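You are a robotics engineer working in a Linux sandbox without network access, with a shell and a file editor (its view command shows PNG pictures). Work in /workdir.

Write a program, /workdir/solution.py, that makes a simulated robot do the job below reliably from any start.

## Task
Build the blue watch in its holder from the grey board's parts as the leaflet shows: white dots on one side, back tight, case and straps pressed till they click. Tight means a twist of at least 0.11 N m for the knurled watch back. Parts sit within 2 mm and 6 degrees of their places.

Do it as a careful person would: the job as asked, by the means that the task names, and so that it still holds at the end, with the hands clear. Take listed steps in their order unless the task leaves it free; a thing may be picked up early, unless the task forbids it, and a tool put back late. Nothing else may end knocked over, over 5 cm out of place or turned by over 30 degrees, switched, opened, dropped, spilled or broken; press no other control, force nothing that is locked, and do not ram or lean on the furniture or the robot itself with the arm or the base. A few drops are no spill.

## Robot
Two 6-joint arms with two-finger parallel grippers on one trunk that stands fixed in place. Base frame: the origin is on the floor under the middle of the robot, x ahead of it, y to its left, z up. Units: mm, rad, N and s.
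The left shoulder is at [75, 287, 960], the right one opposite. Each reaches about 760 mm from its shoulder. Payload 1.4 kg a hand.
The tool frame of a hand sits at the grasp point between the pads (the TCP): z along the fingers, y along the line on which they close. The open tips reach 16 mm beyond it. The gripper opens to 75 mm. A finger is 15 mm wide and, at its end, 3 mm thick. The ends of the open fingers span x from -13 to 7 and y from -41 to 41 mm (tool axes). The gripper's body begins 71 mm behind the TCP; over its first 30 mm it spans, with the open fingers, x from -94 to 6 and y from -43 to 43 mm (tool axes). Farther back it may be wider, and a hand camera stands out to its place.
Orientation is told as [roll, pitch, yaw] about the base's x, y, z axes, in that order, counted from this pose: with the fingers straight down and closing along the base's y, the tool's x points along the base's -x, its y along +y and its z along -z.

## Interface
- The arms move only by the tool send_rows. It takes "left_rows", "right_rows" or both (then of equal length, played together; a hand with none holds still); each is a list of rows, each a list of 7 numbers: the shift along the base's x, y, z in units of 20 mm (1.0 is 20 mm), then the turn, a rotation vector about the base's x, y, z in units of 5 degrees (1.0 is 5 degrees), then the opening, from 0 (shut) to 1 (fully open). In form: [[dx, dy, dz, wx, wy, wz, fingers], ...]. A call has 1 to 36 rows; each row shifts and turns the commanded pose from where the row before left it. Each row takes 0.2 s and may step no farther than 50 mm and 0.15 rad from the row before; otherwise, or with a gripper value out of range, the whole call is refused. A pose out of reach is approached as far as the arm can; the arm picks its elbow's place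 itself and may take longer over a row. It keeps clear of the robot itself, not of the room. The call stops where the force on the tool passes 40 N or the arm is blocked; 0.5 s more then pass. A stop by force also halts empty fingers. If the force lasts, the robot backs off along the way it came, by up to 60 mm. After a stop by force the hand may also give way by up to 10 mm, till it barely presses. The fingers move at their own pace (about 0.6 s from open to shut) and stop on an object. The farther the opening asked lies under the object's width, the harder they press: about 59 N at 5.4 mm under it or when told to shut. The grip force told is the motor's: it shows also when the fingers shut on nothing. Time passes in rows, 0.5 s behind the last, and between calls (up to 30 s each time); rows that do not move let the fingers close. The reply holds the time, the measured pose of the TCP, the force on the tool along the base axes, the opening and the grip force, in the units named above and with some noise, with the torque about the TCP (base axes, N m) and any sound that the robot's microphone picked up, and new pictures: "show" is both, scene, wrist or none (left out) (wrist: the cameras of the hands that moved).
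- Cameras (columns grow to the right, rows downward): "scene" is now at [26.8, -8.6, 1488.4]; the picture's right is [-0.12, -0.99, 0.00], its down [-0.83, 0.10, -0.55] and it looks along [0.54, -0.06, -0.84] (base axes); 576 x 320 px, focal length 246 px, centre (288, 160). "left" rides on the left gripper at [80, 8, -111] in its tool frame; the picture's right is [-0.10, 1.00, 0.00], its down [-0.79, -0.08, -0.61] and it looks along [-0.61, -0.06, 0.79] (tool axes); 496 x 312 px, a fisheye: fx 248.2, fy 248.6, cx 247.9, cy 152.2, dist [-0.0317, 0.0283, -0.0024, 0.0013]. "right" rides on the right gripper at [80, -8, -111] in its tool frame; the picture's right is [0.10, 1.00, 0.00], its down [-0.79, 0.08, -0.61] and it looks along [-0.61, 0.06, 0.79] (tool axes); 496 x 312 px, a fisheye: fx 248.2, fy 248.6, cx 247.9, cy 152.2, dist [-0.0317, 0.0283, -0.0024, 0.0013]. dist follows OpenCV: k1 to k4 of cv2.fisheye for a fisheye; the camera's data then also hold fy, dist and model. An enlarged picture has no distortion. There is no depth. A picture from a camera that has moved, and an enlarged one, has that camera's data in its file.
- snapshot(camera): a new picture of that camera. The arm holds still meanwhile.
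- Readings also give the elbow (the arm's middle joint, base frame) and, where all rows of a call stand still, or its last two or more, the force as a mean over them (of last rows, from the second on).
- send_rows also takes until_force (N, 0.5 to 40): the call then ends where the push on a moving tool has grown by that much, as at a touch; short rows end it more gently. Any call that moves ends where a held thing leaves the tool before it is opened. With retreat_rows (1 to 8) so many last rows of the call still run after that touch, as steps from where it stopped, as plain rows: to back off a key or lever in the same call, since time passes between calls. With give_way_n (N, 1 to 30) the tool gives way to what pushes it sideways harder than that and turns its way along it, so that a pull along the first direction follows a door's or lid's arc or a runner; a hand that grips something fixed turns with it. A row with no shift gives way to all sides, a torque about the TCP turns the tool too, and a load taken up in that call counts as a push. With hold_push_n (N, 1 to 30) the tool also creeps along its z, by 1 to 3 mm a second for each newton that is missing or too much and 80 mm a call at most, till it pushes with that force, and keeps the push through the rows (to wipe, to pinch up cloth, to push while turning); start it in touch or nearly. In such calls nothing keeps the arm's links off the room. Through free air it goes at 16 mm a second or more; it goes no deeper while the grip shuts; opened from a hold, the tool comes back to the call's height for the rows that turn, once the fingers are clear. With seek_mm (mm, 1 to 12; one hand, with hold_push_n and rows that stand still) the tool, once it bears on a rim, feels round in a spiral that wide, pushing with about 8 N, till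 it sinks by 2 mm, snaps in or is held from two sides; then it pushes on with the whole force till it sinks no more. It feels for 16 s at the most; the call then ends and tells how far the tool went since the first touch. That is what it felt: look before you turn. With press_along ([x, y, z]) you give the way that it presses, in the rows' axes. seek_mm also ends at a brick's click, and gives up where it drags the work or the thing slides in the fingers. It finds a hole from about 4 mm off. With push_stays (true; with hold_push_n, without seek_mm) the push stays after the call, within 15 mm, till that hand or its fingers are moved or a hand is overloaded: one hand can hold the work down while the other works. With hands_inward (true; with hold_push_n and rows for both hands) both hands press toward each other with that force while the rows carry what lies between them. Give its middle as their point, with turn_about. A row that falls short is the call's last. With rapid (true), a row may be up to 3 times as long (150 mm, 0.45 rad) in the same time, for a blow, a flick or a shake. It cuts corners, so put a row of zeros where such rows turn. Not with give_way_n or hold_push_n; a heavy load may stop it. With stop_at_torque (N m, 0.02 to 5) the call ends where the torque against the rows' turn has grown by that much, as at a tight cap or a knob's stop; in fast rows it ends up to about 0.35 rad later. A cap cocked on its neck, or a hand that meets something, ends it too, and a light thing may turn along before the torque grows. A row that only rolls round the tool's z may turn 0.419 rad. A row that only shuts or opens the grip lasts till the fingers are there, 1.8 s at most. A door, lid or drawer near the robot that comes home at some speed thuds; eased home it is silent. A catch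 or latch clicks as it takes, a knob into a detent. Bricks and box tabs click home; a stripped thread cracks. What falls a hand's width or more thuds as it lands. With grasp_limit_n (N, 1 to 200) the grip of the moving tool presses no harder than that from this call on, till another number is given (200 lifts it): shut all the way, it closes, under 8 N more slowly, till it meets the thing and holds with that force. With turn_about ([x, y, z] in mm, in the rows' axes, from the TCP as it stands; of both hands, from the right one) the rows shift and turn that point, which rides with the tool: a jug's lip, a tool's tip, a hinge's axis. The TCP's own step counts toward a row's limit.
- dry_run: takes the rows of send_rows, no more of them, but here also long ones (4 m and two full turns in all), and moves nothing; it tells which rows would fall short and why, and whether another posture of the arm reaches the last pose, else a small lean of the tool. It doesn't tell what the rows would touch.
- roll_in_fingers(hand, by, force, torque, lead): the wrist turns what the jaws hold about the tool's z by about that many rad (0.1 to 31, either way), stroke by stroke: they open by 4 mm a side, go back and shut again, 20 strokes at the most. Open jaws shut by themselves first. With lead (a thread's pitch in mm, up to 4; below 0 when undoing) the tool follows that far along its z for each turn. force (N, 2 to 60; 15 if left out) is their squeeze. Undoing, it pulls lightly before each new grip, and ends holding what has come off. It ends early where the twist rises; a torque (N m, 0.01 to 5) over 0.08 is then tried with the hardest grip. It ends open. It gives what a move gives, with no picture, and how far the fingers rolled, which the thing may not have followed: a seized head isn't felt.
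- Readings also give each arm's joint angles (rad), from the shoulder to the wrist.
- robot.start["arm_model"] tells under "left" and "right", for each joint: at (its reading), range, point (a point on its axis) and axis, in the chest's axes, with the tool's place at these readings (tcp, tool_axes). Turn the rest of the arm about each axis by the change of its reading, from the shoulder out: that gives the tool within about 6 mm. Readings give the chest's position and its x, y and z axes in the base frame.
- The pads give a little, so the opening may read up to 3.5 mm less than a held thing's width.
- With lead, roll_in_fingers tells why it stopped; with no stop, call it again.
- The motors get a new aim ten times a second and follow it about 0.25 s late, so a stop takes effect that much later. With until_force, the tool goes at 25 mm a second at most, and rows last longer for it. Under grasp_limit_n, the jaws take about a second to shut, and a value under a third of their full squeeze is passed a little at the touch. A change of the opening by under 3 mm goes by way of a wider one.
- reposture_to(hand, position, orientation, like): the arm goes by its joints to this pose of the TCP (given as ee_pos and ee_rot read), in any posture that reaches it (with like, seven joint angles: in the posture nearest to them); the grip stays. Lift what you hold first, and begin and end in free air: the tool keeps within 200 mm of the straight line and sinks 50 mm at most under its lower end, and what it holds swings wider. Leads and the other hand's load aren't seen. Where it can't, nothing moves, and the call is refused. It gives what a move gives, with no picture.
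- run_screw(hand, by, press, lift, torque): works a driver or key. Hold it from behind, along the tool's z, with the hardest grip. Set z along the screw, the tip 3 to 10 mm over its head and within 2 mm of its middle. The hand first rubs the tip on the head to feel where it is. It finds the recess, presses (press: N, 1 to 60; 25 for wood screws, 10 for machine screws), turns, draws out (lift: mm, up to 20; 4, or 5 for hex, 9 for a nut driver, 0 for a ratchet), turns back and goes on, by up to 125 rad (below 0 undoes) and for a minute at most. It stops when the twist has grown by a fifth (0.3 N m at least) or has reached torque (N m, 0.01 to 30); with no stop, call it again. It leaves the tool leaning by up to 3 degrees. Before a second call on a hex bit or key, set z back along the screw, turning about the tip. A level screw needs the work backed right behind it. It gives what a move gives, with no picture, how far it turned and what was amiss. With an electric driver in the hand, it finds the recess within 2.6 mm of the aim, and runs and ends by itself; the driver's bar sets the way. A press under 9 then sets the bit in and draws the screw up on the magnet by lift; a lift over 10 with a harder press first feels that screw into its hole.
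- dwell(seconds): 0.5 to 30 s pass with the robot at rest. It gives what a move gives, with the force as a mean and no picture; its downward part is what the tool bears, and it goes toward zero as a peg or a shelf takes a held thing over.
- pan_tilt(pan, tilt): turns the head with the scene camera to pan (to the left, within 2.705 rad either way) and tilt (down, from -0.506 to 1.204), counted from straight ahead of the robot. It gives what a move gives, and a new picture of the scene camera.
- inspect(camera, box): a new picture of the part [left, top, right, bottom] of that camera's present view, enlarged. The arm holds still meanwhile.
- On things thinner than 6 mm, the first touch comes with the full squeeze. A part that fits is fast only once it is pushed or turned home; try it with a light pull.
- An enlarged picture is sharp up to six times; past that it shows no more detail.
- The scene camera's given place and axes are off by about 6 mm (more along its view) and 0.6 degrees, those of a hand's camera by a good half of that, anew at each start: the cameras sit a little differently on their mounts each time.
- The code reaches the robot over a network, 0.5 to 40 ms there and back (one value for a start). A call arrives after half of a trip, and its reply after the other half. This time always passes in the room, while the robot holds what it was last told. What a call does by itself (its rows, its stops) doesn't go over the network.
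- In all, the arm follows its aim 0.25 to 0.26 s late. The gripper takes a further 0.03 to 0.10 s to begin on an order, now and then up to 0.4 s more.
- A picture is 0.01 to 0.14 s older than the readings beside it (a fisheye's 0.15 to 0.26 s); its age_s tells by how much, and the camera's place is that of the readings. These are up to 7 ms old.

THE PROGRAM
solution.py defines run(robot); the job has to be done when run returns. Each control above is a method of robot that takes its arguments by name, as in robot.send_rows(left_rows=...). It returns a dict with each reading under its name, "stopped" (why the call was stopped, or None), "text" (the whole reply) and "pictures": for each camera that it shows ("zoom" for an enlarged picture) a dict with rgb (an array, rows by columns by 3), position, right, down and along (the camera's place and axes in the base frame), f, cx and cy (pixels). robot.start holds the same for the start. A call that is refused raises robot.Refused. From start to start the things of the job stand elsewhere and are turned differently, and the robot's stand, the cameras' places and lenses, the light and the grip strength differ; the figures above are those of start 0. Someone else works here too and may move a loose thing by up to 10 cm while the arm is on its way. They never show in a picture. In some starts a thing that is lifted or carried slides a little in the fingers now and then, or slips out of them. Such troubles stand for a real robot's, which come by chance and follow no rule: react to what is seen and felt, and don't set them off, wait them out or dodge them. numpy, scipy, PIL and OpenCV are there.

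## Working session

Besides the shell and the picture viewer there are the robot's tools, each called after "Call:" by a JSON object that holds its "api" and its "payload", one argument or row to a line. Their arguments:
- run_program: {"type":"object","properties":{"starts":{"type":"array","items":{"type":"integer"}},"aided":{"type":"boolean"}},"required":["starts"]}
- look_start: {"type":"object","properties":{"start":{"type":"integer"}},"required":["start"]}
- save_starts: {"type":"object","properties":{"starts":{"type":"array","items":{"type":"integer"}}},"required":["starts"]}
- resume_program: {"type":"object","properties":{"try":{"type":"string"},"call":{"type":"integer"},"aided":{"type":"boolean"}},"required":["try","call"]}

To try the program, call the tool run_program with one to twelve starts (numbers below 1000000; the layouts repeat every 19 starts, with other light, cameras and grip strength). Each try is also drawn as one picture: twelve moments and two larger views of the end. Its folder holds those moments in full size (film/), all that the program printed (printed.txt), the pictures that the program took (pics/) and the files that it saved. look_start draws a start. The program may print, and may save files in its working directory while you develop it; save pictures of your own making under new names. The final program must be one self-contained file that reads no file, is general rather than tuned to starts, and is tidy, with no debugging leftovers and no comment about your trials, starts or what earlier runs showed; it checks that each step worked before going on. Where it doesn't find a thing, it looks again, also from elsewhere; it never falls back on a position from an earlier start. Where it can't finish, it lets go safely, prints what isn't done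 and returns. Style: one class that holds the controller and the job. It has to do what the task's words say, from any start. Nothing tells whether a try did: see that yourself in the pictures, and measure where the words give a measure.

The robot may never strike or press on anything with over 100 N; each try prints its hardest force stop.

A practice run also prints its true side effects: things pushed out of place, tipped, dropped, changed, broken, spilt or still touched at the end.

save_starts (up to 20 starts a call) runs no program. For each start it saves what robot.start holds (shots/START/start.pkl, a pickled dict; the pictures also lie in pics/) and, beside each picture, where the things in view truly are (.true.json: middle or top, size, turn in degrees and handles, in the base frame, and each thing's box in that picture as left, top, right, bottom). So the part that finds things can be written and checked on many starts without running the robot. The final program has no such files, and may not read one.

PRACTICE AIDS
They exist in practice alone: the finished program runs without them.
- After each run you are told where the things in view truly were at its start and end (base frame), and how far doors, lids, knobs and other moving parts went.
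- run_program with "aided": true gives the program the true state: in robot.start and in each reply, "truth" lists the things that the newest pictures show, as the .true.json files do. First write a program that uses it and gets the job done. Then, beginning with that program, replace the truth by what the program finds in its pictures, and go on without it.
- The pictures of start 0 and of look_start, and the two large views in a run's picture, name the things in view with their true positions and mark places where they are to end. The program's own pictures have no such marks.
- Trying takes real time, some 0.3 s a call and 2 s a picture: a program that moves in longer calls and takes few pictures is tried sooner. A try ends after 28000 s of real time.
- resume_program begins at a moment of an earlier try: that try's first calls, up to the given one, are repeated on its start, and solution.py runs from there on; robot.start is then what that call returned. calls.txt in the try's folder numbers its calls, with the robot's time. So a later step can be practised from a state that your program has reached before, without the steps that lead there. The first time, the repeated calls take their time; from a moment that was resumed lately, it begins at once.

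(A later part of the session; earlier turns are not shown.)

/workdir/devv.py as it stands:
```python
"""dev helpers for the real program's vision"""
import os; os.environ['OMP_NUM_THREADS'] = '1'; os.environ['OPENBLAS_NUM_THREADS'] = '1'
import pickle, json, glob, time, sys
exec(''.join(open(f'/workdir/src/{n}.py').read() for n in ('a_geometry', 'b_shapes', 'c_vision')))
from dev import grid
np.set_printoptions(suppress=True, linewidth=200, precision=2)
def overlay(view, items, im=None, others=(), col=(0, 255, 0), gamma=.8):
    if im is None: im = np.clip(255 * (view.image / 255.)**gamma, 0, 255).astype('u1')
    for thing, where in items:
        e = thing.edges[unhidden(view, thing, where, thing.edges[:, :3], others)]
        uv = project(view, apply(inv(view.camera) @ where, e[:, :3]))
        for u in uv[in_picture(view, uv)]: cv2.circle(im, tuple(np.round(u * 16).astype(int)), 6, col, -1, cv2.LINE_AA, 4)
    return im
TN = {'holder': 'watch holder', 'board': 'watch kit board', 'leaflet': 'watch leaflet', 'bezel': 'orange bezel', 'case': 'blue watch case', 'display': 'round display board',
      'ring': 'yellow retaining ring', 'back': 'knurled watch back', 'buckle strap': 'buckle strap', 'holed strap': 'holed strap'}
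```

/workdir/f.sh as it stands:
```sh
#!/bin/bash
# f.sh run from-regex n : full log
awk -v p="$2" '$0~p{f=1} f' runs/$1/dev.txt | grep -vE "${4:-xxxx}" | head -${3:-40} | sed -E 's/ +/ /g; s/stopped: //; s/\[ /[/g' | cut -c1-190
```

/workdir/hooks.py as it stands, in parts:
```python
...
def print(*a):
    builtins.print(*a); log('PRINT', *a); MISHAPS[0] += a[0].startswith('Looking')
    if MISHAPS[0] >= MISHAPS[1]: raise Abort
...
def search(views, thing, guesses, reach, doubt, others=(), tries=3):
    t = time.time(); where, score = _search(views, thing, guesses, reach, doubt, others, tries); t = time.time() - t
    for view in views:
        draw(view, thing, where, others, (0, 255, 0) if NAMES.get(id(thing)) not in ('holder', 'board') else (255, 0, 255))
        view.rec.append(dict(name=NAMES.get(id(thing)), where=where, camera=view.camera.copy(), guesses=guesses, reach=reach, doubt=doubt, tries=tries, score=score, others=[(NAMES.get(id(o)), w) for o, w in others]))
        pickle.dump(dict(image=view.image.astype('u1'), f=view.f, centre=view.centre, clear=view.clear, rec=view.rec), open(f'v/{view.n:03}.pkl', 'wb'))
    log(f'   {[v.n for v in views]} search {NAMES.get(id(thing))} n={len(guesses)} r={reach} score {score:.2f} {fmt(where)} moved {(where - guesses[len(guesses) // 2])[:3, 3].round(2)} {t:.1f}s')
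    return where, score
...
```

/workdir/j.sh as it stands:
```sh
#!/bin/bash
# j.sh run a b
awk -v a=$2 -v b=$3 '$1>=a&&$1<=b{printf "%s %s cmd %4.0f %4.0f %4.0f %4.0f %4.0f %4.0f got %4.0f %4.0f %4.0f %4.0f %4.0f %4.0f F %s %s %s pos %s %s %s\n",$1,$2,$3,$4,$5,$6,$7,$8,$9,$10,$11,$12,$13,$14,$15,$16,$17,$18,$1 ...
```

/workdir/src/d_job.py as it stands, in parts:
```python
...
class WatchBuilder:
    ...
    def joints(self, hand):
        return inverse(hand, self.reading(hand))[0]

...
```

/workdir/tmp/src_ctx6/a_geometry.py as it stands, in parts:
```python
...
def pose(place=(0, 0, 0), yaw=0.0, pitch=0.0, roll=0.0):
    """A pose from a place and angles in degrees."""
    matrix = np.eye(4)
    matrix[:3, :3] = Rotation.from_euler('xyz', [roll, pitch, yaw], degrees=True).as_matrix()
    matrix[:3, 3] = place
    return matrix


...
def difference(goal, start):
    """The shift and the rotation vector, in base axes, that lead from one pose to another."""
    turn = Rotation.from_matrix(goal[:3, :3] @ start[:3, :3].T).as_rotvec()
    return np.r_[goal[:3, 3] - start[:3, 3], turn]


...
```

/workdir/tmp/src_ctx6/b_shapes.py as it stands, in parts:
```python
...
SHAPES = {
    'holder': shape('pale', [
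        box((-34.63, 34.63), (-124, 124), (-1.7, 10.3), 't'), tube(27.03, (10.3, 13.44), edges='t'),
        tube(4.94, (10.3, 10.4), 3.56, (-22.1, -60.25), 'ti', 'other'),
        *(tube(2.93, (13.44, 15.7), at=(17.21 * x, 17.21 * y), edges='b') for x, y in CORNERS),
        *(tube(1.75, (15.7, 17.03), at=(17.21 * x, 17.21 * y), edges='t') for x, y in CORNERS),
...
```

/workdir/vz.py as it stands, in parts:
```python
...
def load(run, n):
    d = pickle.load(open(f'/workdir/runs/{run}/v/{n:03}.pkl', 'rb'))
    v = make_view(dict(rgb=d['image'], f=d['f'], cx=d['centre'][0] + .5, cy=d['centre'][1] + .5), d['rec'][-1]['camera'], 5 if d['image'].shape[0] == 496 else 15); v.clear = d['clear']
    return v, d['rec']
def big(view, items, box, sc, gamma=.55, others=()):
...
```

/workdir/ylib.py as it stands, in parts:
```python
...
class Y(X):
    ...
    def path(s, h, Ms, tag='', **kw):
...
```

View /tmp/m.png

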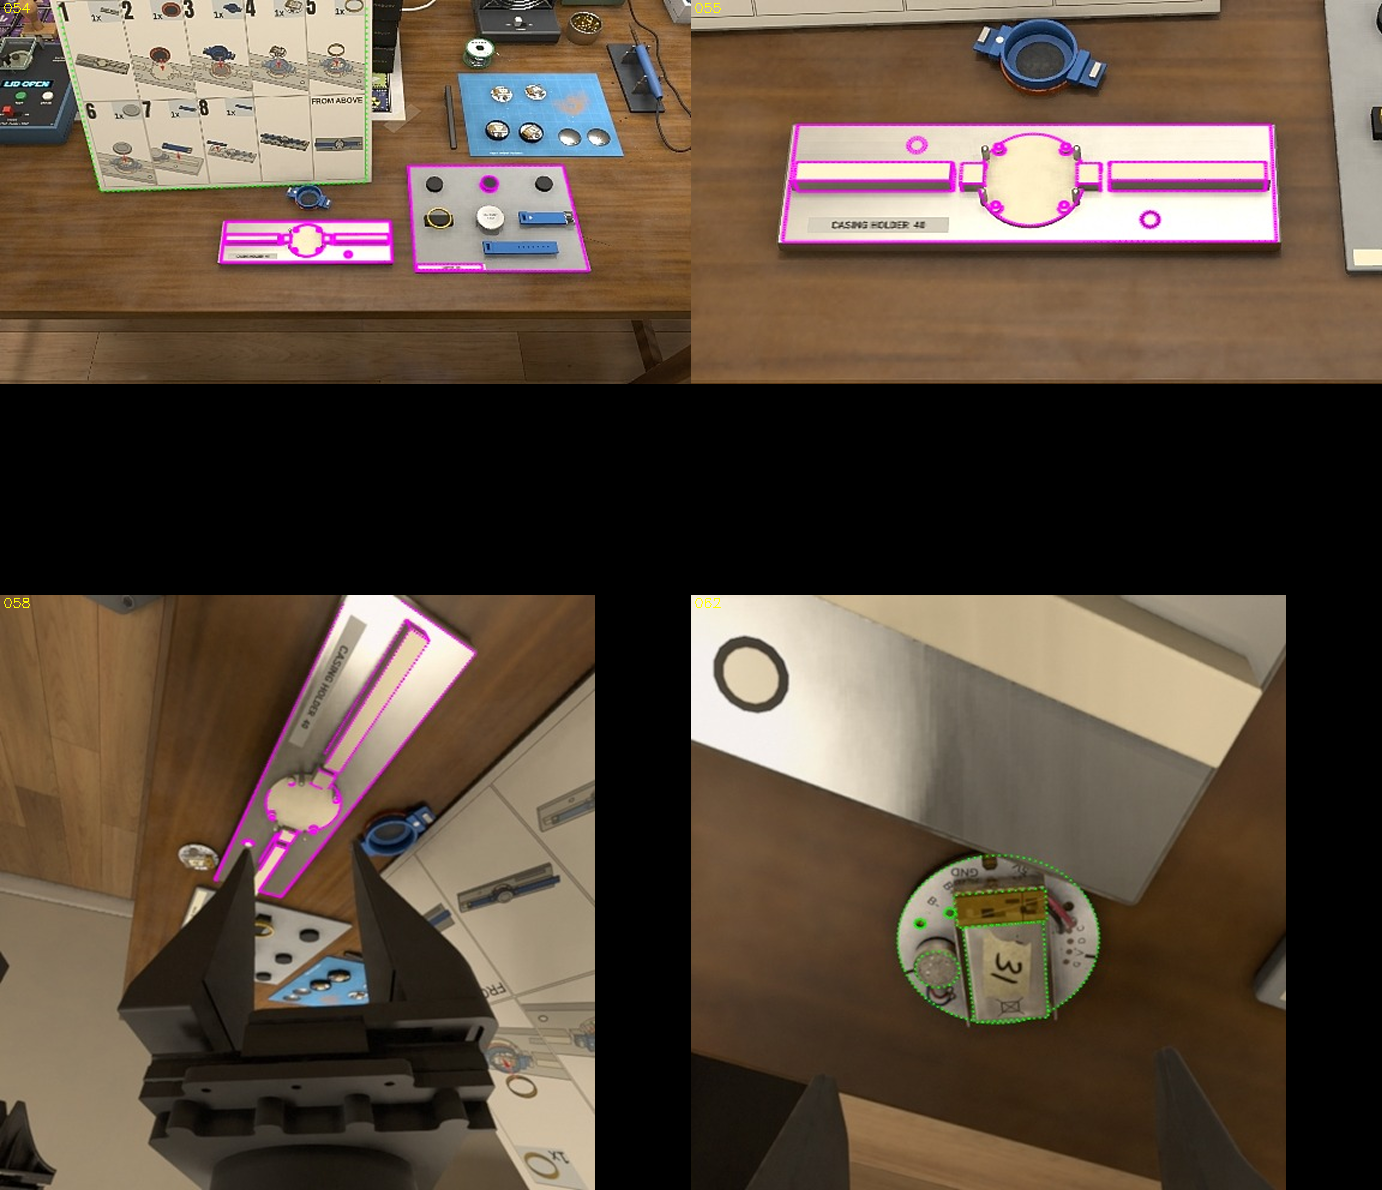

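```bash
cd /workdir && python3 -c "
import cv2,numpy as np,pickle
ims=[]
for n in (34,35,36,38,57,63):
    d=pickle.load(open(f'runs/038_start6/v/{n:03}.pkl','rb')); im=(255*(d['image']/255.)**.55).astype('u1')[:,:,::-1]
    if n in (38,): im=im[130:400,130:400]
    if n in (35,): im=im[80:420,80:420]
    ims.append(cv2.resize(im,(520,520),interpolation=cv2.INTER_CUBIC))
cv2.imwrite('/tmp/m.png',np.vstack([np.hstack(ims[:3]),np.hstack(ims[3:])]))"; ./j.sh 038_start6 440 464;  ./j.sh 038_start6 250 280
```

```text
441 l cmd -1660 669 -382 -257 110 -988 got -1659 656 -373 -251 101 -981 F -0.7 0.9 -0.3 pos 362.8 -64.3 863.2
442 l cmd 0 5 0 -12 2 -6 got -0 10 -7 -2 2 -1 F -1.3 1.0 -0.2 pos 363.6 -65.8 860.4
443 l cmd -7 51 63 -117 4 -3 got -4 49 51 -120 1 -4 F -0.8 2.4 0.5 pos 366.4 -71.9 829.0
444 l cmd 0 0 12 0 7 0 got -0 0 17 -7 4 -3 F -0.1 0.2 0.6 pos 364.3 -68.6 824.9
446 l cmd 0 22 34 -65 8 5 got -0 21 30 -63 7 -2 F 0.6 0.4 -0.4 pos 366.7 -69.3 810.5
447 l cmd 0 3 0 6 2 2 got -2 2 0 0 5 0 F 0.3 -0.3 1.5 pos 366.6 -69.2 810.0
448 l cmd 0 2 0 4 0 5 got -1 2 -2 2 5 5 F 0.1 0.8 1.8 pos 366.4 -68.8 810.0
449 l cmd 0 2 0 3 0 2 got -0 0 0 0 2 0 F -0.5 0.5 1.4 pos 366.3 -69.0 810.0
450 l cmd 0 2 0 3 0 2 got -0 0 2 0 -2 2 F 0.4 0.3 1.5 pos 366.5 -68.6 809.9
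451 l cmd 0 0 4 0 0 0 got -0 0 0 -2 2 0 F 0.6 -0.7 2.0 pos 366.5 -68.7 809.8
452 l cmd 0 0 4 0 0 0 got -0 0 0 2 0 0 F -0.2 0.8 1.2 pos 366.4 -68.5 809.6
453 l cmd 0 0 3 0 0 0 got 1 0 0 0 0 0 F -0.1 -0.1 2.2 pos 366.7 -68.3 809.6
454 l cmd 0 0 3 0 -2 0 got -3 0 0 -2 2 3 F 0.1 -1.3 2.5 pos 366.2 -68.7 809.6
455 l cmd 0 0 3 0 0 0 got -0 -4 7 -7 2 -1 F -0.3 1.3 2.3 pos 366.3 -68.2 809.1
456 l cmd 0 9 6 -15 -0 -0 got 2 2 0 -2 0 0 F -1.6 0.8 4.0 pos 366.5 -68.1 808.8
457 l cmd -0 -7 -5 12 -0 0 got -0 -2 0 2 0 0 F -0.4 0.3 3.2 pos 366.6 -68.0 809.1
459 l cmd 0 -118 -202 320 -0 0 got -2 -100 -166 316 0 0 F -0.8 -0.2 -0.9 pos 358.0 -55.8 882.5
460 l cmd -0 -18 -35 3 0 2 got 2 -19 -33 2 1 5 F 0.9 -0.3 -0.7 pos 363.9 -63.6 900.4
462 l cmd 1670 -629 483 104 -135 968 got 1645 -637 457 116 -111 982 F 2.2 0.9 0.7 pos 283.0 493.1 989.2
463 l cmd 21 10 20 -7 -22 -10 got 25 0 26 -1 -21 -7 F 0.9 0.5 0.6 pos 276.0 492.5 982.4
464 l cmd 0 5 0 -9 -2 -4 got 2 2 0 -6 0 0 F 0.2 -1.1 0.0 pos 276.9 493.7 982.4
250 r cmd -2 57 61 -108 11 6 got 1 29 68 -114 5 -1 F -0.2 -0.6 1.3 pos 344.5 -73.9 829.9
251 r cmd 0 10 0 0 0 0 got 0 14 1 0 -0 1 F -0.7 -1.3 0.8 pos 342.0 -75.4 825.0
253 r cmd -8 33 27 -63 21 10 got -3 37 14 -54 14 6 F 0.2 -0.2 0.4 pos 343.9 -73.1 808.5
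254 r cmd 0 9 6 -16 -0 0 got 0 9 6 -14 -0 -0 F 0.5 -0.6 0.3 pos 344.0 -72.8 803.5
255 r cmd -0 10 6 -16 -0 -0 got 2 8 7 -17 -0 -0 F 0.7 0.3 2.6 pos 344.1 -72.3 798.8
256 r cmd 0 10 6 -16 -0 0 got -2 0 1 -2 2 -0 F 1.0 -0.4 5.2 pos 344.3 -72.4 798.5
257 r cmd 0 -10 -6 16 -0 -0 got 0 -1 -1 2 -0 -0 F 0.7 0.3 1.7 pos 344.2 -72.5 798.9
259 r cmd 0 -138 -198 336 -0 -0 got -3 -117 -185 330 -0 2 F 0.3 0.0 -0.7 pos 341.3 -75.7 887.8
260 r cmd 2 -22 -13 7 -0 -1 got 0 -29 0 -2 3 2 F -0.9 0.4 -1.0 pos 343.5 -73.6 898.3
261 r cmd -1561 -514 325 24 25 591 got -1555 -515 307 30 33 586 F 1.4 -1.2 1.5 pos 226.1 -525.3 982.9
262 r cmd 0 0 15 -8 -12 0 got -2 -2 12 0 -3 -0 F 0.3 -0.4 0.2 pos 223.3 -523.1 980.0
264 l cmd -1775 858 -659 -65 120 -853 got -1770 841 -637 -68 112 -848 F -1.3 0.9 -1.3 pos 338.0 -84.0 860.8
265 l cmd 0 8 -12 0 -10 -8 got 2 11 -19 -5 -4 -14 F -0.2 1.1 0.3 pos 341.0 -89.1 861.2
266 l cmd 0 15 44 -52 -4 0 got -2 17 26 -40 0 2 F 0.5 -0.2 -0.2 pos 340.8 -90.0 847.3
267 l cmd 0 0 17 -10 0 0 got -0 2 14 -11 -5 0 F 0.5 0.8 0.8 pos 339.0 -88.5 842.6
269 l cmd 0 -20 -51 71 -0 -0 got 2 -2 -33 61 0 -2 F 0.1 -0.2 -0.8 pos 337.0 -84.6 851.2
270 l cmd -0 -19 -16 8 -0 0 got -2 -10 -25 18 0 2 F -0.2 -0.9 -0.9 pos 338.6 -88.2 862.4
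271 l cmd -8 -6 9 -9 18 13 got -7 -12 9 -13 11 5 F 1.6 -1.4 0.2 pos 337.9 -90.2 865.8
272 l cmd -2 66 98 -152 4 5 got -2 36 98 -150 3 7 F -0.9 0.8 1.0 pos 339.2 -92.2 826.4
273 l cmd 0 22 0 0 2 2 got -0 25 3 -1 0 2 F -0.2 0.9 0.5 pos 336.8 -88.5 814.6
275 l cmd 0 19 0 -19 2 0 got -0 15 0 -18 0 0 F -1.0 1.0 0.5 pos 337.7 -90.1 807.5
276 l cmd 0 2 0 0 2 0 got -0 6 0 0 2 0 F -0.7 1.2 -0.4 pos 337.2 -89.2 805.1
277 l cmd 0 0 24 -28 2 0 got -0 1 18 -21 0 0 F -0.3 -0.2 2.5 pos 337.1 -88.7 800.4
279 l cmd 0 -77 -125 202 -0 0 got -0 -46 -120 178 0 0 F 0.5 -0.7 -0.7 pos 335.8 -85.3 848.9
280 l cmd -1 -30 -5 24 0 1 got -0 -33 -4 18 0 0 F 0.2 -0.2 -0.4 pos 335.9 -85.5 864.2
```

View /tmp/m.png

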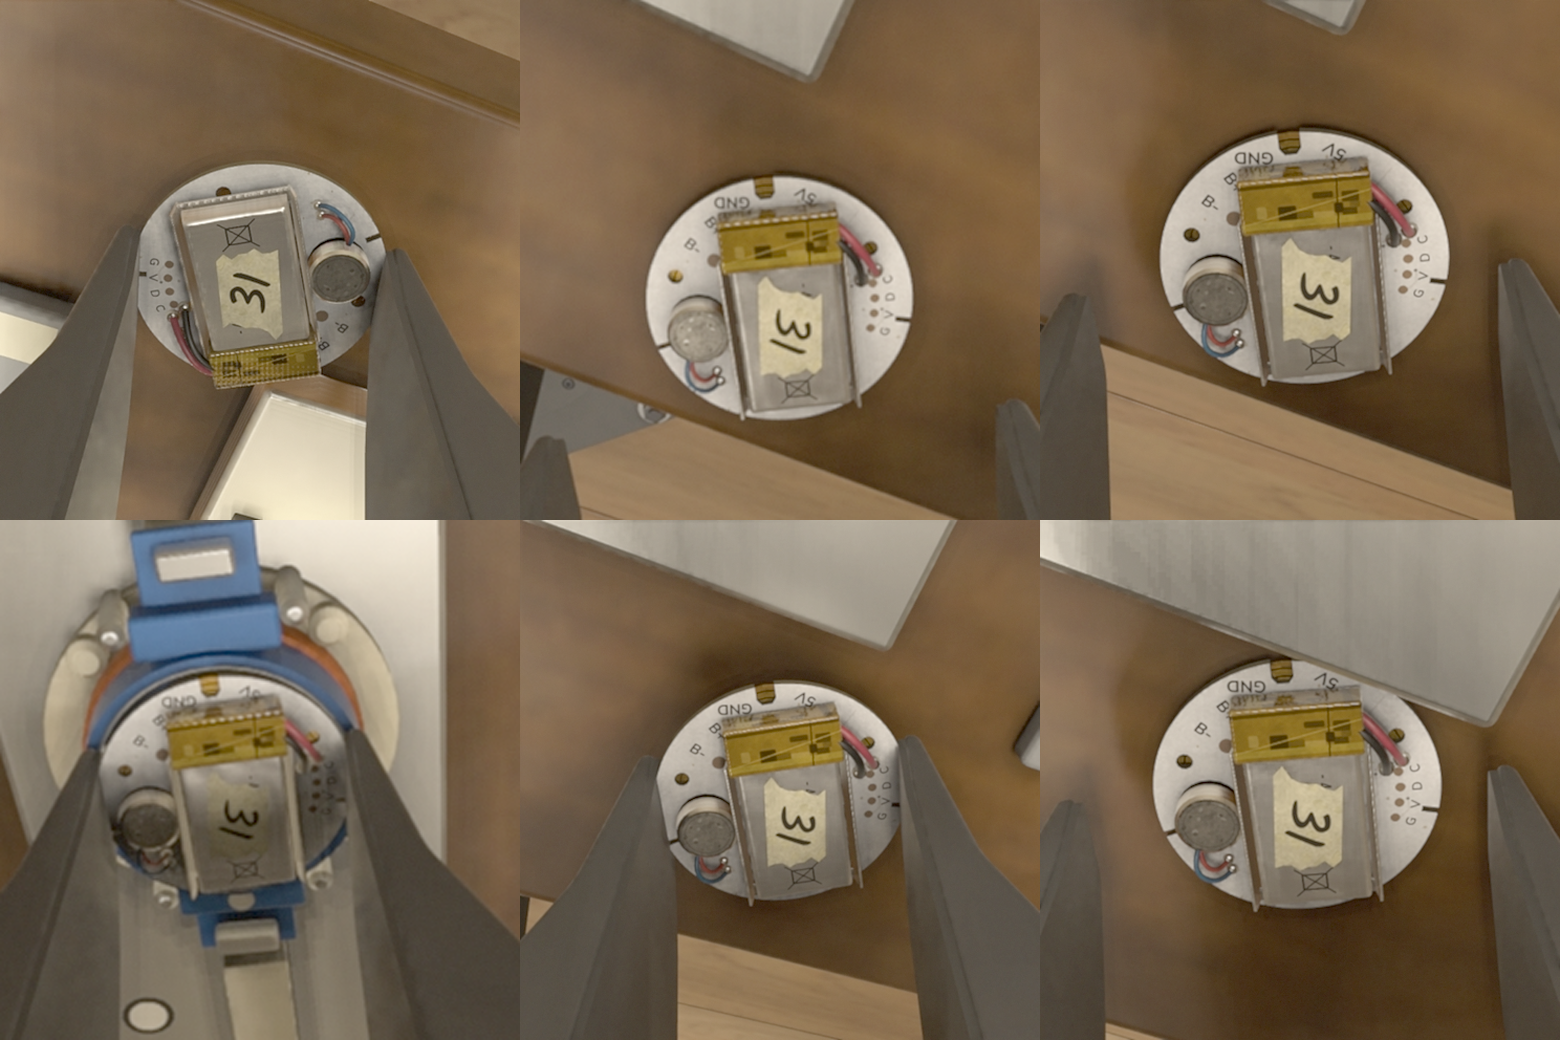

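```bash
cd /workdir && ./f.sh 038_start6 'drop_in case' 45 'plan' | cut -c1-150; ./j.sh 038_start6 205 227; grep -n 'search holder' runs/038_start6/dev.txt | sed -n 18,32p | cut -c1-150
```

```text
drop_in case @call 158 t=287.5 real 275
 [23] search holder n=3 r=15 score 2.15 [409.09 61.34 780.14] rpy[1.2 -0.6 0.1] moved [1.65 2.83 -1.99] 1.1s
 [23] search case n=1 r=2.5 score 1.66 [406.01 55.63 817.61] rpy[0.2 -0. -0.2] moved [0.2 -0.39 -0.45] 0.1s
 seen [-1.43 -2.88 20.33 0.17 -0.02 -0.21] case [0. 0. 0.] rpy[0. 0. 0.]
 settle True in 1: miss [0.44 0.97 -0.53 -0.2 -0.01 0.15] F 0.9
 [24] search holder n=1 r=5 score 2.27 [407.43 58.17 781.81] rpy[-0.2 -0.4 -0. ] moved [-0. -0.34 -0.32] 1.0s
 [24] search case n=1 r=2.5 score 1.67 [407.12 57.82 805.24] rpy[0.3 0.4 -0.2] moved [-0.04 0.01 0.01] 0.2s
 seen [-0.32 -0.69 7.96 0.34 0.4 -0.18] case [0. 0. 0.] rpy[0. 0. 0.]
 settle False in 12: miss [1.02 -0.22 1.64 -0.63 -0.39 0.17] F -0.1
 [25] search holder n=1 r=5 score 2.22 [407.29 57.72 783.05] rpy[-0.1 -0.2 -0.1] moved [-0.15 -0.79 0.92] 0.4s
 [25] search case n=1 r=2.5 score 1.67 [406.66 59.4 800.77] rpy[0.7 0.6 -0.1] moved [0.02 -0.08 -0.05] 0.1s
 seen [-0.77 0.89 3.49 0.66 0.61 -0.03] case [0. 0. 0.] rpy[0. 0. 0.]
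 settle True in 5: miss [-0.23 0.39 -0.19 0.07 -0.34 -0.29] F -1.0
 [26] search holder n=1 r=5 score 2.24 [407.79 59.07 782.22] rpy[0. 0.1 0.1] moved [0.36 0.56 0.09] 0.4s
 [26] search case n=1 r=2.5 score 1.68 [407.27 57.6 803.89] rpy[-0.1 0.3 0.1] moved [-0.01 0.05 0.01] 0.1s
 seen [-0.17 -0.91 6.61 -0.05 0.25 0.12] case [0. 0. 0.] rpy[0. 0. 0.]
 settle True in 2: miss [0.25 0.1 -0.11 -0.24 -0.19 -0.36] F -0.3
 [27] search holder n=1 r=5 score 2.26 [407.33 58.71 781.93] rpy[0.1 0. -0.1] moved [-0.11 0.2 -0.2 ] 0.6s
 [27] search case n=1 r=2.5 score 1.68 [407.28 58.29 804.1 ] rpy[0.1 0.2 0.4] moved [-0. 0.02 0.01] 0.1s
 seen [-0.16 -0.22 6.82 0.14 0.17 0.43] case [0. 0. 0.] rpy[0. 0. 0.]
 release [407.28 58.29 804.1 ] rpy[0.1 0.2 0.4] F -0.3
 moved in release [-0.4 0.3 0.3 0.2 0. 0.2]
examine case 5 @call 188 t=318.0 real 311
 [28] search holder n=3 r=12 score 1.98 [406.35 59.91 781.61] rpy[1. 1. 0.3] moved [-1.08 1.4 -0.52] 0.9s
 seen case [0. 0. 0.] rpy[0. 0. 0.]
 [29] search holder n=3 r=12 score 2.22 [407.62 55.93 781. ] rpy[-1.2 -1. -0.5] moved [0.18 -2.58 -1.13] 1.7s
 seen case [0. 0. 0.] rpy[0. 0. 0.]
 [28, 29] search case n=2 r=1.5 score 1.83 [407.55 58.46 798.39] rpy[0.2 -0.2 -0.8] moved [0.11 -0.05 -0.59] 0.6s
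 [28, 29] search case n=27 r=8 score 1.83 [407.55 58.46 798.4 ] rpy[0.2 -0.1 -0.8] moved [0.11 -0.05 -3.88] 5.0s
 RESULT True [0. 0. 1.1 0.2 -0.2 0. ] true (199, [410.0, 60.0, 804.0], -91.0, 0)
press case 1.7 28.0 @call 199 t=333.4 real 333
 [30] search holder n=1 r=8 score 2.24 [406.83 57.81 781.62] rpy[0. -0. -0.1] moved [-0.61 -0.7 -0.51] 1.6s
 seen case [0.11 -0.05 0. ] rpy[0. 0. -0.8]
 settle True in 4: miss [-0.99 0.9 -2.11 -0.06 -0.45 -0.29] F -1.1
 [31] search holder n=1 r=8 score 2.25 [407.64 58.46 782.36] rpy[-0.1 -0.1 0. ] moved [0.2 -0.05 0.24] 0.5s
 seen case [0.11 -0.05 0. ] rpy[0. 0. -0.8]
 settle True in 6: miss [-0.34 0.59 -2.17 -0.14 -0.55 -0.14] F -0.4
 call 225 send_rows t=362.9 None {'heard': 'snap'} [-0.3, 1.2, 3.4]
 clicked True F [-0.3, 1.2, 3.4] tip [0.67 -0.6 11.98] rpy[-0.9 0.4 -90.4]
 TRUTH {'holder': (228, [410.0, 60.0, 793.0], -90.0, 0), 'bezel': (228, [410.0, 60.0, 798.0], -104.0, 0), 'case': (228, [410.0, 60.0, 803.0], -91.0, 0
mount display @call 228 t=365.7 real 358
take right display @call 231 t=378.2 real 368
 [32] search display n=49 r=25 score 2.08 [526.32 -312.37 791.21] rpy[-0.1 0.1 0. ] moved [-1.41 0.23 -3.38] 4.0s
 [33] search display n=9 r=8 score 2.04 [526.11 -312.06 794.57] rpy[-0.1 -0. -0.3] moved [-0.21 0.31 -0.02] 0.6s
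 settle True in 1: miss [-0.61 -0.77 0.31 -0.21 -0.19 -0.12] F 1.3
205 l cmd -2 29 52 -82 2 2 got -2 32 44 -78 0 2 F -0.7 0.1 0.4 pos 409.5 47.4 838.2
206 l cmd 0 0 5 0 0 0 got -0 3 0 0 2 7 F -0.1 0.8 0.8 pos 408.8 47.9 836.7
208 l cmd 0 14 0 -4 -8 -2 got -2 16 5 -4 -2 -2 F -0.6 0.5 0.0 pos 406.2 49.2 829.5
209 l cmd 0 0 0 -7 0 0 got 2 3 0 -1 -3 2 F 0.1 0.2 0.0 pos 406.4 49.1 827.9
210 l cmd 0 -7 0 -4 0 0 got -0 0 -2 0 2 0 F -1.2 0.9 0.2 pos 406.9 48.7 828.3
211 l cmd 0 -2 0 -2 0 0 got -2 0 0 -7 1 0 F -0.6 0.7 -1.1 pos 408.2 47.5 828.5
213 l cmd 0 -2 0 0 8 13 got 2 -1 2 -7 2 7 F 0.1 -0.4 0.0 pos 408.7 47.4 827.9
214 l cmd 0 -4 0 2 0 0 got -0 0 0 0 0 0 F 0.2 0.2 0.2 pos 408.7 47.6 828.1
215 l cmd 0 -3 0 3 -8 -12 got -2 0 0 3 -2 -4 F 0.5 -0.9 -1.0 pos 407.8 47.7 828.0
216 l cmd 0 -4 0 0 0 0 got -0 0 0 4 0 -3 F 0.8 -0.8 0.2 pos 407.7 47.8 828.5
217 l cmd 0 -2 0 0 0 -2 got -0 0 0 1 0 0 F -0.3 -0.3 0.0 pos 407.4 48.1 828.5
218 l cmd 0 -2 0 0 0 -7 got -0 0 -2 0 0 -2 F 0.3 0.4 -0.4 pos 407.7 47.8 828.8
219 l cmd 0 8 0 0 0 0 got -0 0 0 2 0 -2 F -0.4 0.9 0.4 pos 407.5 48.0 828.5
220 l cmd 0 8 0 0 0 0 got -0 0 0 -2 0 -1 F -1.2 0.0 0.1 pos 407.6 47.8 828.4
221 l cmd 0 8 0 0 0 0 got -0 1 0 2 0 -2 F -1.1 0.8 -1.0 pos 407.0 48.4 828.0
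222 l cmd 0 8 0 0 0 0 got -0 2 2 -7 0 0 F -0.2 0.4 0.9 pos 407.9 47.0 827.4
223 l cmd 0 8 0 0 0 0 got -0 4 -3 4 0 0 F -0.5 0.6 1.7 pos 407.8 47.3 826.5
224 l cmd 0 8 0 0 0 0 got -0 3 -4 1 0 0 F -0.4 0.6 3.2 pos 408.0 47.9 825.9
225 l cmd 0 8 0 0 0 0 got -0 2 0 0 0 -4 F -0.3 1.2 3.4 pos 408.1 47.7 825.0
226 l cmd 0 -25 0 0 0 0 got -0 -2 -2 2 0 0 F 0.5 -0.5 3.0 pos 408.1 47.4 826.0
227 l cmd 0 -25 0 0 0 0 got -0 -9 11 -9 0 2 F 1.0 -0.7 -0.1 pos 408.1 47.2 827.3
130:   [31] search holder n=1 r=8 score 2.25 [407.64  58.46 782.36] rpy[-0.1 -0.1  0. ] moved [ 0.2  -0.05  0.24] 0.5s
161:   [37] search holder n=3 r=15 score 2.25 [408.07  60.07 777.23] rpy[-0.   0.7  0.4] moved [ 0.63  1.56 -4.9 ] 1.8s
166:   [38] search holder n=1 r=5 score 2.17 [406.15  55.74 781.18] rpy[-0.4  0.5 -0.3] moved [-1.29 -2.77 -0.95] 1.4s
171:   [39] search holder n=1 r=5 score 2.17 [407.58  58.11 782.27] rpy[-0.2  0.1  0.1] moved [ 0.15 -0.4   0.14] 0.7s
176:   [40] search holder n=1 r=5 score 2.11 [407.51  57.58 782.14] rpy[ 0.  -0.1 -0.1] moved [ 0.07 -0.93  0.01] 1.5s
181:   [41] search holder n=1 r=5 score 2.02 [406.57  58.6  782.21] rpy[ 0.   0.2 -0.2] moved [-0.87  0.09  0.08] 0.6s
186:   [42] search holder n=1 r=5 score 2.04 [406.6   58.67 781.54] rpy[-0.1  0.2  0. ] moved [-0.84  0.16 -0.59] 1.5s
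191:   [43] search holder n=1 r=5 score 2.02 [407.36  58.59 782.75] rpy[ 0.   0.1 -0. ] moved [-0.07  0.08  0.62] 1.6s
196:   [44] search holder n=1 r=5 score 2.02 [405.83  59.46 781.52] rpy[0.2 0.2 0. ] moved [-1.61  0.95 -0.61] 1.8s
201:   [45] search holder n=1 r=5 score 2.00 [406.89  58.61 781.81] rpy[0.1 0.2 0. ] moved [-0.55  0.1  -0.32] 1.4s
206:   [46] search holder n=1 r=5 score 2.15 [408.28  59.2  781.71] rpy[ 0.3  0.2 -0.1] moved [ 0.84  0.69 -0.42] 0.6s
211:   [47] search holder n=1 r=5 score 2.11 [411.89  59.2  783.15] rpy[-0.5 -0.6  0.1] moved [4.45 0.69 1.02] 0.7s
216:   [48] search holder n=1 r=5 score 2.14 [409.51  60.03 783.41] rpy[ 0.2 -0.6  0.2] moved [2.07 1.52 1.28] 1.0s
221:   [49] search holder n=1 r=5 score 2.17 [409.06  59.32 782.84] rpy[ 0.1 -0.3 -0.1] moved [1.63 0.81 0.71] 0.7s
226:   [50] search holder n=1 r=5 score 2.18 [407.93  59.31 782.78] rpy[ 0.2 -0.1 -0. ] moved [0.49 0.8  0.65] 0.6s
```

```bash
cd /workdir && cat > t17.py <<'E'
import re,glob,numpy as np,pickle,sys
sys.path.insert(0,'.')
for d in sorted(glob.glob('runs/038_start*')):
    L=open(d+'/dev.txt').read().split('\n'); J={int(l.split()[0]):l.split() for l in open(d+'/joints.txt')}
    print(d)
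    for i,l in enumerate(L):
        m=re.match(r"  call (\d+) send_rows.*snap",l)
        if m and 'tip' in L[i+1]: print('   click reading z',J[int(m[1])][-1],L[i+1].split('tip')[1][:24])
        if l.startswith('drop_in display'):
            c0=int(re.search(r'@call (\d+)',l)[1]); print('  ',L[i-1][:40])
            j=i+1
            while not re.match(r'examine|PRINT',L[j]):
                if 'search display' in L[j]: print('      ',re.sub(' +',' ',L[j])[:110])
                j+=1
            m=re.search(r'@call (\d+)',L[j])
            if m: 
                c1=int(m[1]); ks=[k for k in J if k<=c1][-1]; print('      last reading',J[ks][-6:])
E
python3 t17.py | head -90
```

```text
runs/038_start0
   click reading z 824.4  [ 0.82 -0.35 12.58] rpy
     held [ 0.88  0.   17.83] rpy[179.8  -0
        [35] search display n=1 r=2.5 score 1.70 [471.99 170.67 827.48] rpy[ 1.1 -0.4 0.6] moved [ 0.17 -0.16 0.87] 0
        [36] search display n=1 r=2.5 score 1.73 [471.41 173.1 812.6 ] rpy[-0.2 -0.3 0.2] moved [0.08 0.32 0.51] 0.1s
      last reading ['-0.4', '0.2', '0.8', '459.2', '161.9', '826.9']
   click reading z 823.2  [ 0.65 -2.22  5.64] rpy
runs/038_start12
   click reading z 825.4  [-0.03 -2.86 13.15] rpy
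runs/038_start14
   click reading z 821.8  [ 0.57  0.17 12.83] rpy
     held [ 1.65  0.   17.48] rpy[-179.9   
        [33] search display n=1 r=2.5 score 1.57 [405. 210.68 826.55] rpy[-0.3 -0.6 0.7] moved [ 0.32 -0.46 0.65] 0.1
        [34] search display n=1 r=2.5 score 1.62 [406.41 212.57 811.74] rpy[ 0.5 0.1 -0.2] moved [0.05 0.26 0.44] 0.2
      last reading ['0.2', '-0.8', '0.6', '408.9', '212.1', '824.2']
   click reading z 821.5  [ 0.62 -2.34  6.73] rpy
   click reading z 820.9  [-0.97 -2.85  6.21] rpy
runs/038_start3
   click reading z 828.8  [ 0.38  0.   10.88] rpy
     held [ 0.91  0.   16.74] rpy[-179.8   
        [35] search display n=1 r=2.5 score 1.85 [454.67 159.93 823.91] rpy[ 0.3 -1.6 1.1] moved [ 0.07 -0.08 0.55] 0
        [36] search display n=1 r=2.5 score 1.94 [456.24 162.11 813.72] rpy[-0.2 -1.2 0.7] moved [0.11 0.23 0.38] 0.1
        [37] search display n=1 r=2.5 score 1.91 [455.52 161.49 810.95] rpy[-0.3 -0.8 0.1] moved [0.01 0.05 0.05] 0.1
      last reading ['-0.9', '0.0', '1.0', '463.8', '152.6', '829.9']
   click reading z 828.1  [-0.11 -2.42  4.79] rpy
   click reading z 827.3  [ 0.9  -2.54  4.27] rpy
runs/038_start4
   click reading z 825.0  [ 0.13  0.73 12.91] rpy
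     held [ 0.65  0.   17.24] rpy[179.4  -0
        [32] search display n=1 r=2.5 score 1.88 [414.26 209.01 828.56] rpy[ 0.1 -0.3 0.8] moved [ 0.02 -0.41 0.26] 0
        [33] search display n=1 r=2.5 score 1.91 [412.26 210.64 811.72] rpy[ 0.1 -0.3 1. ] moved [0.13 0.18 0.43] 0.3
        [34] search display n=1 r=2.5 score 1.93 [413.32 210.49 811.15] rpy[ 0.2 -0.6 0.8] moved [-0.05 -0.01 -0.1 ] 
      last reading ['0.1', '-1.0', '1.1', '411.0', '217.0', '826.4']
   click reading z 825.1  [ 1.64 -2.85  7.77] rpy
   click reading z 823.9  [-1.64 -2.06  5.82] rpy
runs/038_start5
   click reading z 827.3  [-0.73  0.39 11.92] rpy
     held [ 1.05  0.   17.84] rpy[-179.7   
        [36] search display n=1 r=2.5 score 1.74 [461.08 118.3 826.45] rpy[-0.8 -0.6 1.7] moved [0.1 0.58 0.8 ] 0.1s
        [37] search display n=1 r=2.5 score 1.75 [462.18 121.17 813.84] rpy[ 0.2 -0.5 1.3] moved [0.14 0.4 0.69] 0.1s
        [38] search display n=1 r=2.5 score 1.76 [462.59 120.41 811.2 ] rpy[-0. -0.6 2.2] moved [0.08 0.08 0.21] 0.1s
        [39] search display n=1 r=2.5 score 1.75 [462.19 119.53 810.58] rpy[-0.5 -0.7 1.4] moved [ 0.07 -0.02 -0.02] 
      last reading ['-0.8', '-0.5', '-0.2', '460.0', '102.2', '828.3']
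runs/038_start6
   click reading z 825.0  [ 0.67 -0.6  11.98] rpy
     held [ 0.45  0.   16.06] rpy[179.7   1
        [37] search display n=1 r=2.5 score 1.61 [406.58 58.61 829.48] rpy[-0.2 2.7 0.6] moved [0.33 0.78 1.77] 0.1s
        [38] search display n=1 r=2.5 score 1.72 [407.58 62.34 814.28] rpy[ 0.2 1.1 -0.9] moved [-0.35 -0.13 -0.27] 0
        [39] search display n=1 r=2.5 score 1.75 [407.53 61.82 814.23] rpy[ 0.1 1.6 -1. ] moved [-0.05 0.03 -0.01] 0.
        [40] search display n=1 r=2.5 score 1.77 [407.46 60.2 813.99] rpy[-0.5 2.1 -0.1] moved [ 0.01 0.04 -0.02] 0.1
        [41] search display n=1 r=2.5 score 1.71 [409.55 55.31 814.58] rpy[-0.5 0.6 0.3] moved [0.07 0.11 0.26] 0.1s
        [42] search display n=1 r=2.5 score 1.75 [409.37 55.41 814.43] rpy[0.3 0.9 0.9] moved [0.08 0.06 0.04] 0.1s
        [43] search display n=1 r=2.5 score 1.68 [408.98 55.39 814.56] rpy[-1. -0.4 0.7] moved [ 0.03 -0.08 0.06] 0.1
        [44] search display n=1 r=2.5 score 1.68 [408.6 55.11 814.62] rpy[-0.5 -0. -0.3] moved [0.02 0.02 0.03] 0.1s
        [45] search display n=1 r=2.5 score 1.67 [408.31 55.85 814.58] rpy[0.7 0.3 0.3] moved [0.01 0.09 0.01] 0.2s
        [46] search display n=1 r=2.5 score 1.80 [393.95 64.83 812.33] rpy[2.8 4.1 0.2] moved [-0.1 -0.14 -0.38] 0.1s
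        [47] search display n=1 r=2.5 score 1.74 [395.55 64.22 811.82] rpy[2.7 2. 0.1] moved [-0.05 -0.04 -0.11] 0.1s
        [48] search display n=1 r=2.5 score 1.74 [403.8 57.42 809.88] rpy[ 1.1 0.5 -0.2] moved [-0.03 0.08 0.12] 0.1s
        [49] search display n=1 r=2.5 score 1.72 [403.92 57.47 809.94] rpy[ 0.9 0.1 -0.1] moved [-0.02 -0.05 0.04] 0.
        [50] search display n=1 r=2.5 score 1.70 [403.96 57.5 810. ] rpy[ 1.2 -0.4 -0.2] moved [-0. -0.01 -0.02] 0.1s
        [51] search display n=1 r=2.5 score 1.69 [403.92 58.03 810.52] rpy[ 0.6 -0.8 0.1] moved [-0.02 -0.04 -0.01] 0
        [52] search display n=1 r=2.5 score 1.73 [403.97 57.71 812.73] rpy[ 0.3 -1.6 -0.2] moved [ 0. -0.01 -0.07] 0.
        [53] search display n=1 r=2.5 score 1.73 [403.87 57.53 811.88] rpy[ 1.8 -1.2 -0. ] moved [-0. 0.05 0.09] 0.2s
     held [ 0.7   0.   17.12] rpy[-179.8   
     held [ 0.61  0.   17.87] rpy[-179.9   
        [76] search display n=1 r=2.5 score 1.65 [424.69 54.98 830.39] rpy[ 1.2 -1.2 -0.2] moved [ 0.1 -0.22 0.25] 0.
        [77] search display n=1 r=2.5 score 1.69 [420.25 59.12 811.12] rpy[ 0.4 -0.2 0.4] moved [0.09 0.23 0.36] 0.1s
        [78] search display n=1 r=2.5 score 1.65 [420.86 58.45 810.53] rpy[ 0. -0.2 1.6] moved [ 0.01 -0.04 -0.08] 0.
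      last reading ['-0.8', '0.2', '-0.1', '421.6', '49.3', '825.5']
runs/038_start8
   click reading z 824.5  [ 1.78 -0.37 14.55] rpy
     held [ 3.8   0.   17.67] rpy[-170.1   
        [34] search display n=1 r=2.5 score 1.94 [451.31 207.33 822.59] rpy[-0.3 0.1 0.6] moved [0.13 0.44 0.15] 0.1s
        [35] search display n=1 r=2.5 score 1.90 [449.81 208.03 812.25] rpy[-0.4 -0.4 0.5] moved [0.08 0.13 0.22] 0.3
        [36] search display n=1 r=2.5 score 1.92 [450.33 210.26 811.72] rpy[-0.4 -1.1 -0.3] moved [0.21 0.41 0.72] 0.
        [37] search display n=1 r=2.5 score 1.91 [449.56 209.66 809.03] rpy[-0.2 -0.8 0.6] moved [-0.07 -0.12 -0.26] 
        [38] search display n=1 r=2.5 score 1.88 [448.41 208.82 810.79] rpy[-0.4 -0.6 1.1] moved [-0.03 -0.1 -0.18] 0
        [39] search display n=1 r=2.5 score 1.91 [450.78 208.29 811.07] rpy[-0.3 -0.9 0. ] moved [-0.04 0.05 0.01] 0.
        [40] search display n=1 r=2.5 score 1.90 [451.05 208.54 811.06] rpy[-0.3 -1.1 0.2] moved [0.02 0.08 0.07] 0.1
      last reading ['0.6', '0.7', '-0.7', '464.4', '207.0', '827.1']
   click reading z 824.0  [ 0.53 -2.87  7.77] rpy
   click reading z 823.2  [-1.56 -3.19  5.29] rpy
```

```bash
cd /workdir && cat vz.py; cat > t18.py <<'E'
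from vz import *
for n in (37,38,39,40,41,45,46,47,48,52,53):
    v,rec=load('038_start6',n)
    r=[r for r in rec if r['name']=='case'][0]; v.camera=r['camera']
    oth=[(SHAPES[a],w) for a,w in r['others']]
    g=r['guesses'][0]
    w,s=search([v],SHAPES['case'],[g@pose((0,0,z),0,p,q) for z in (0,2,4) for p in (-5,0,5) for q in (-5,0,5)],5,(3,3,3,4,4,4),oth,4)
    print(n,round(r['score'],2),round(s,2),(difference(w,g)*[1,1,1,57,57,57]).round(1))
E
python3 t18.py
```

```text
"""usage: vz.py run n [x0 y0 x1 y1 scale] : raw (gamma) and overlay side by side"""
from devv import *
def load(run, n):
    d = pickle.load(open(f'/workdir/runs/{run}/v/{n:03}.pkl', 'rb'))
    v = make_view(dict(rgb=d['image'], f=d['f'], cx=d['centre'][0] + .5, cy=d['centre'][1] + .5), d['rec'][-1]['camera'], 5 if d['image'].shape[0] == 496 else 15); v.clear = d['clear']
    return v, d['rec']
def big(view, items, box, sc, gamma=.55, others=()):
    x0, y0, x1, y1 = box
    im = np.clip(255 * (view.image / 255.)**gamma, 0, 255).astype('u1')[y0:y1, x0:x1]
    im = cv2.resize(im, None, fx=sc, fy=sc, interpolation=cv2.INTER_CUBIC)
    for k, (thing, where) in enumerate(items):
        e = thing.edges[unhidden(view, thing, where, thing.edges[:, :3], [o for j, o in enumerate(items) if j != k] + list(others))]
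        uv = project(view, apply(inv(view.camera) @ where, e[:, :3]))
        for u in uv[in_picture(view, uv)]: cv2.circle(im, tuple(np.round(((u - (x0, y0) + .5) * sc - .5) * 16).astype(int)), 10, [(0, 255, 0), (255, 0, 255), (0, 255, 255), (255, 255, 0)][k % 4], -1, cv2.LINE_AA, 4)
    return im
if __name__ == '__main__':
    run, n = sys.argv[1], int(sys.argv[2]); a = sys.argv[3:]
    v, rec = load(run, n)
    box = [int(x) for x in a[:4]] if a else [0, 0, v.image.shape[1], v.image.shape[0]]; sc = float(a[4]) if a else 1.4
    last = {r['name']: (SHAPES[r['name']], v.camera @ inv(r['camera']) @ r['where']) for r in rec}
    cv2.imwrite('/tmp/m.png', np.hstack([big(v, [], box, sc), big(v, list(last.values()), box, sc)])[:, :, ::-1])
37 1.51 1.49 [-0.2  0.7  0.6  0.5 -0.  -0.5]
38 1.48 1.65 [ 0.4  1.1  1.9  0.2 -2.3 -0.9]
39 1.46 1.67 [ 0.5  0.6  2.1  0.1 -2.7 -0.5]
40 1.47 1.48 [ 0.2  0.   1.2  2.8 -2.1  0.7]
41 1.49 1.49 [ 0.2 -0.4  2.5  1.3 -2.3  0.8]
45 1.47 1.51 [-0.1  0.2  2.6  1.4 -3.1 -0.2]
46 1.57 1.66 [-0.3  1.3  2.1 -0.2 -2.   0.3]
47 1.68 1.7 [ 0.5  1.   1.6  0.3 -1.7  0.2]
48 1.65 1.64 [ 0.4  0.1  1.9  0.7 -0.7 -0. ]
52 1.49 1.56 [ 0.1 -0.1  2.9  0.7  2.9  0. ]
53 1.53 1.67 [ 0.3 -0.1  3.4  1.6 -0.3 -0.1]
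```

```bash
cd /workdir && cat > t18.py <<'E'
from vz import *
for run,ns in (('038_start0',(35,36)),('038_start3',(35,36,37)),('038_start4',(32,33,34)),('038_start5',(36,37,38,39)),('038_start8',(34,35,36,37,38,39,40)),('038_start14',(33,34))):
  for n in ns:
    v,rec=load(run,n)
    r=[r for r in rec if r['name']=='case'][0]; v.camera=r['camera']
    oth=[(SHAPES[a],w) for a,w in r['others']]
    g=r['guesses'][0]
    w,s=search([v],SHAPES['case'],[g@pose((0,0,z),0,p,q) for z in (0,2,4) for p in (-5,0,5) for q in (-5,0,5)],5,(3,3,3,4,4,4),oth,4)
    d=[r for r in rec if r['name']=='display'][-1]['where']
    print(run,n,round(r['score'],2),round(s,2),(difference(w,g)*[1,1,1,57,57,57]).round(1), 'display', (difference(d,g)*[1,1,1,57,57,57]).round(1))
E
python3 t18.py; python3 - <<'E'
import sys; sys.path.insert(0,'/workdir')
from vz import *
ims=[]
for run,n in (('038_start6',37),('038_start6',38),('038_start6',53),('038_start4',33)):
    v,rec=load(run,n); ims.append(big(v,[],(130,70,380,380),2.6))
cv2.imwrite('/tmp/m.png',np.vstack([np.hstack(ims[:2]),np.hstack(ims[2:])])[:,:,::-1])
E
```

```text
038_start0 35 1.49 1.5 [-0.2  0.5 -0.1  0.1  1.  -0.2] display [ 0.1 -1.6 30.1  1.1 -0.4  0.5]
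038_start0 36 1.36 1.37 [-0.2  0.7 -0.2 -0.   1.  -0.2] display [-0.4  0.9 15.2 -0.2 -0.3  0.2]
038_start3 35 1.63 1.62 [-0.2  1.2  0.1  0.5  1.  -0.1] display [-0.9 -0.4 26.5  0.4 -1.6  0.6]
038_start3 36 1.52 1.54 [-0.2  1.  -0.   0.   0.9 -0.2] display [ 0.7  1.7 16.3 -0.2 -1.1  0.2]
038_start3 37 1.56 1.56 [-0.1  1.3  0.4  0.3  0.7 -0.2] display [-0.   1.1 13.5 -0.3 -0.8 -0.4]
038_start4 32 1.64 1.63 [-0.1  0.6  0.3  0.4  0.7  0.9] display [ 0.8 -0.9 31.3  0.1 -0.3  0.9]
038_start4 33 1.56 1.57 [-0.1  0.6  0.3  0.2  0.7  0.9] display [-1.2  0.8 14.5  0.1 -0.3  1.1]
038_start4 34 1.56 1.57 [-0.1  0.6  0.3  0.2  0.7  0.9] display [-0.2  0.6 13.9  0.2 -0.6  0.9]
038_start5 36 1.47 1.47 [-0.2  0.4  0.3  0.2  0.9  0.6] display [-1.1 -1.4 29.3 -0.8 -0.6  1.3]
038_start5 37 1.37 1.36 [-0.2  0.3  0.2  0.   0.8  0.5] display [ 0.   1.5 16.7  0.2 -0.5  0.8]
038_start5 38 1.41 1.41 [-0.2  0.2  0.1  0.1  1.1  0.5] display [ 0.4  0.7 14.1 -0.  -0.6  1.7]
038_start5 39 1.46 1.45 [-0.2  0.2 -0.   0.   0.8  0.3] display [ 0.  -0.2 13.4 -0.5 -0.7  0.9]
038_start8 34 1.59 1.63 [-0.1  0.4 -0.5  0.4  0.2  0.1] display [ 1.  -1.3 26.1 -0.3  0.   0.4]
038_start8 35 1.54 1.56 [-0.   1.1 -1.1  2.7  0.1  0. ] display [-0.5 -0.6 15.8 -0.4 -0.4  0.4]
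038_start8 36 1.49 1.57 [ 0.5  1.7 -0.8  3.8 -1.2  0.6] display [ 0.   1.6 15.2 -0.4 -1.1 -0.5]
038_start8 37 1.46 1.47 [ 0.3  0.1 -0.5 -0.   0.  -0. ] display [-0.7  1.  12.6 -0.2 -0.8  0.4]
038_start8 38 1.47 1.55 [-0.1  1.2 -1.2  3.5  1.8 -0.6] display [-1.9  0.2 14.3 -0.4 -0.6  0.9]
038_start8 39 1.54 1.61 [ 0.4  0.9 -1.5  3.4 -0.1 -0. ] display [ 0.5 -0.3 14.6 -0.3 -0.9 -0.2]
038_start8 40 1.53 1.6 [ 0.4  1.  -1.4  3.5 -0.2 -0.1] display [ 0.8 -0.1 14.6 -0.3 -1.1 -0. ]
038_start14 33 1.62 1.63 [-0.2  0.1  0.1 -0.1  0.4 -0.1] display [-1.9 -1.6 29.3 -0.3 -0.6  0.6]
038_start14 34 1.48 1.48 [-0.3  0.2  0.   0.2  0.8 -0.2] display [-0.5  0.3 14.4  0.5  0.1 -0.3]
```

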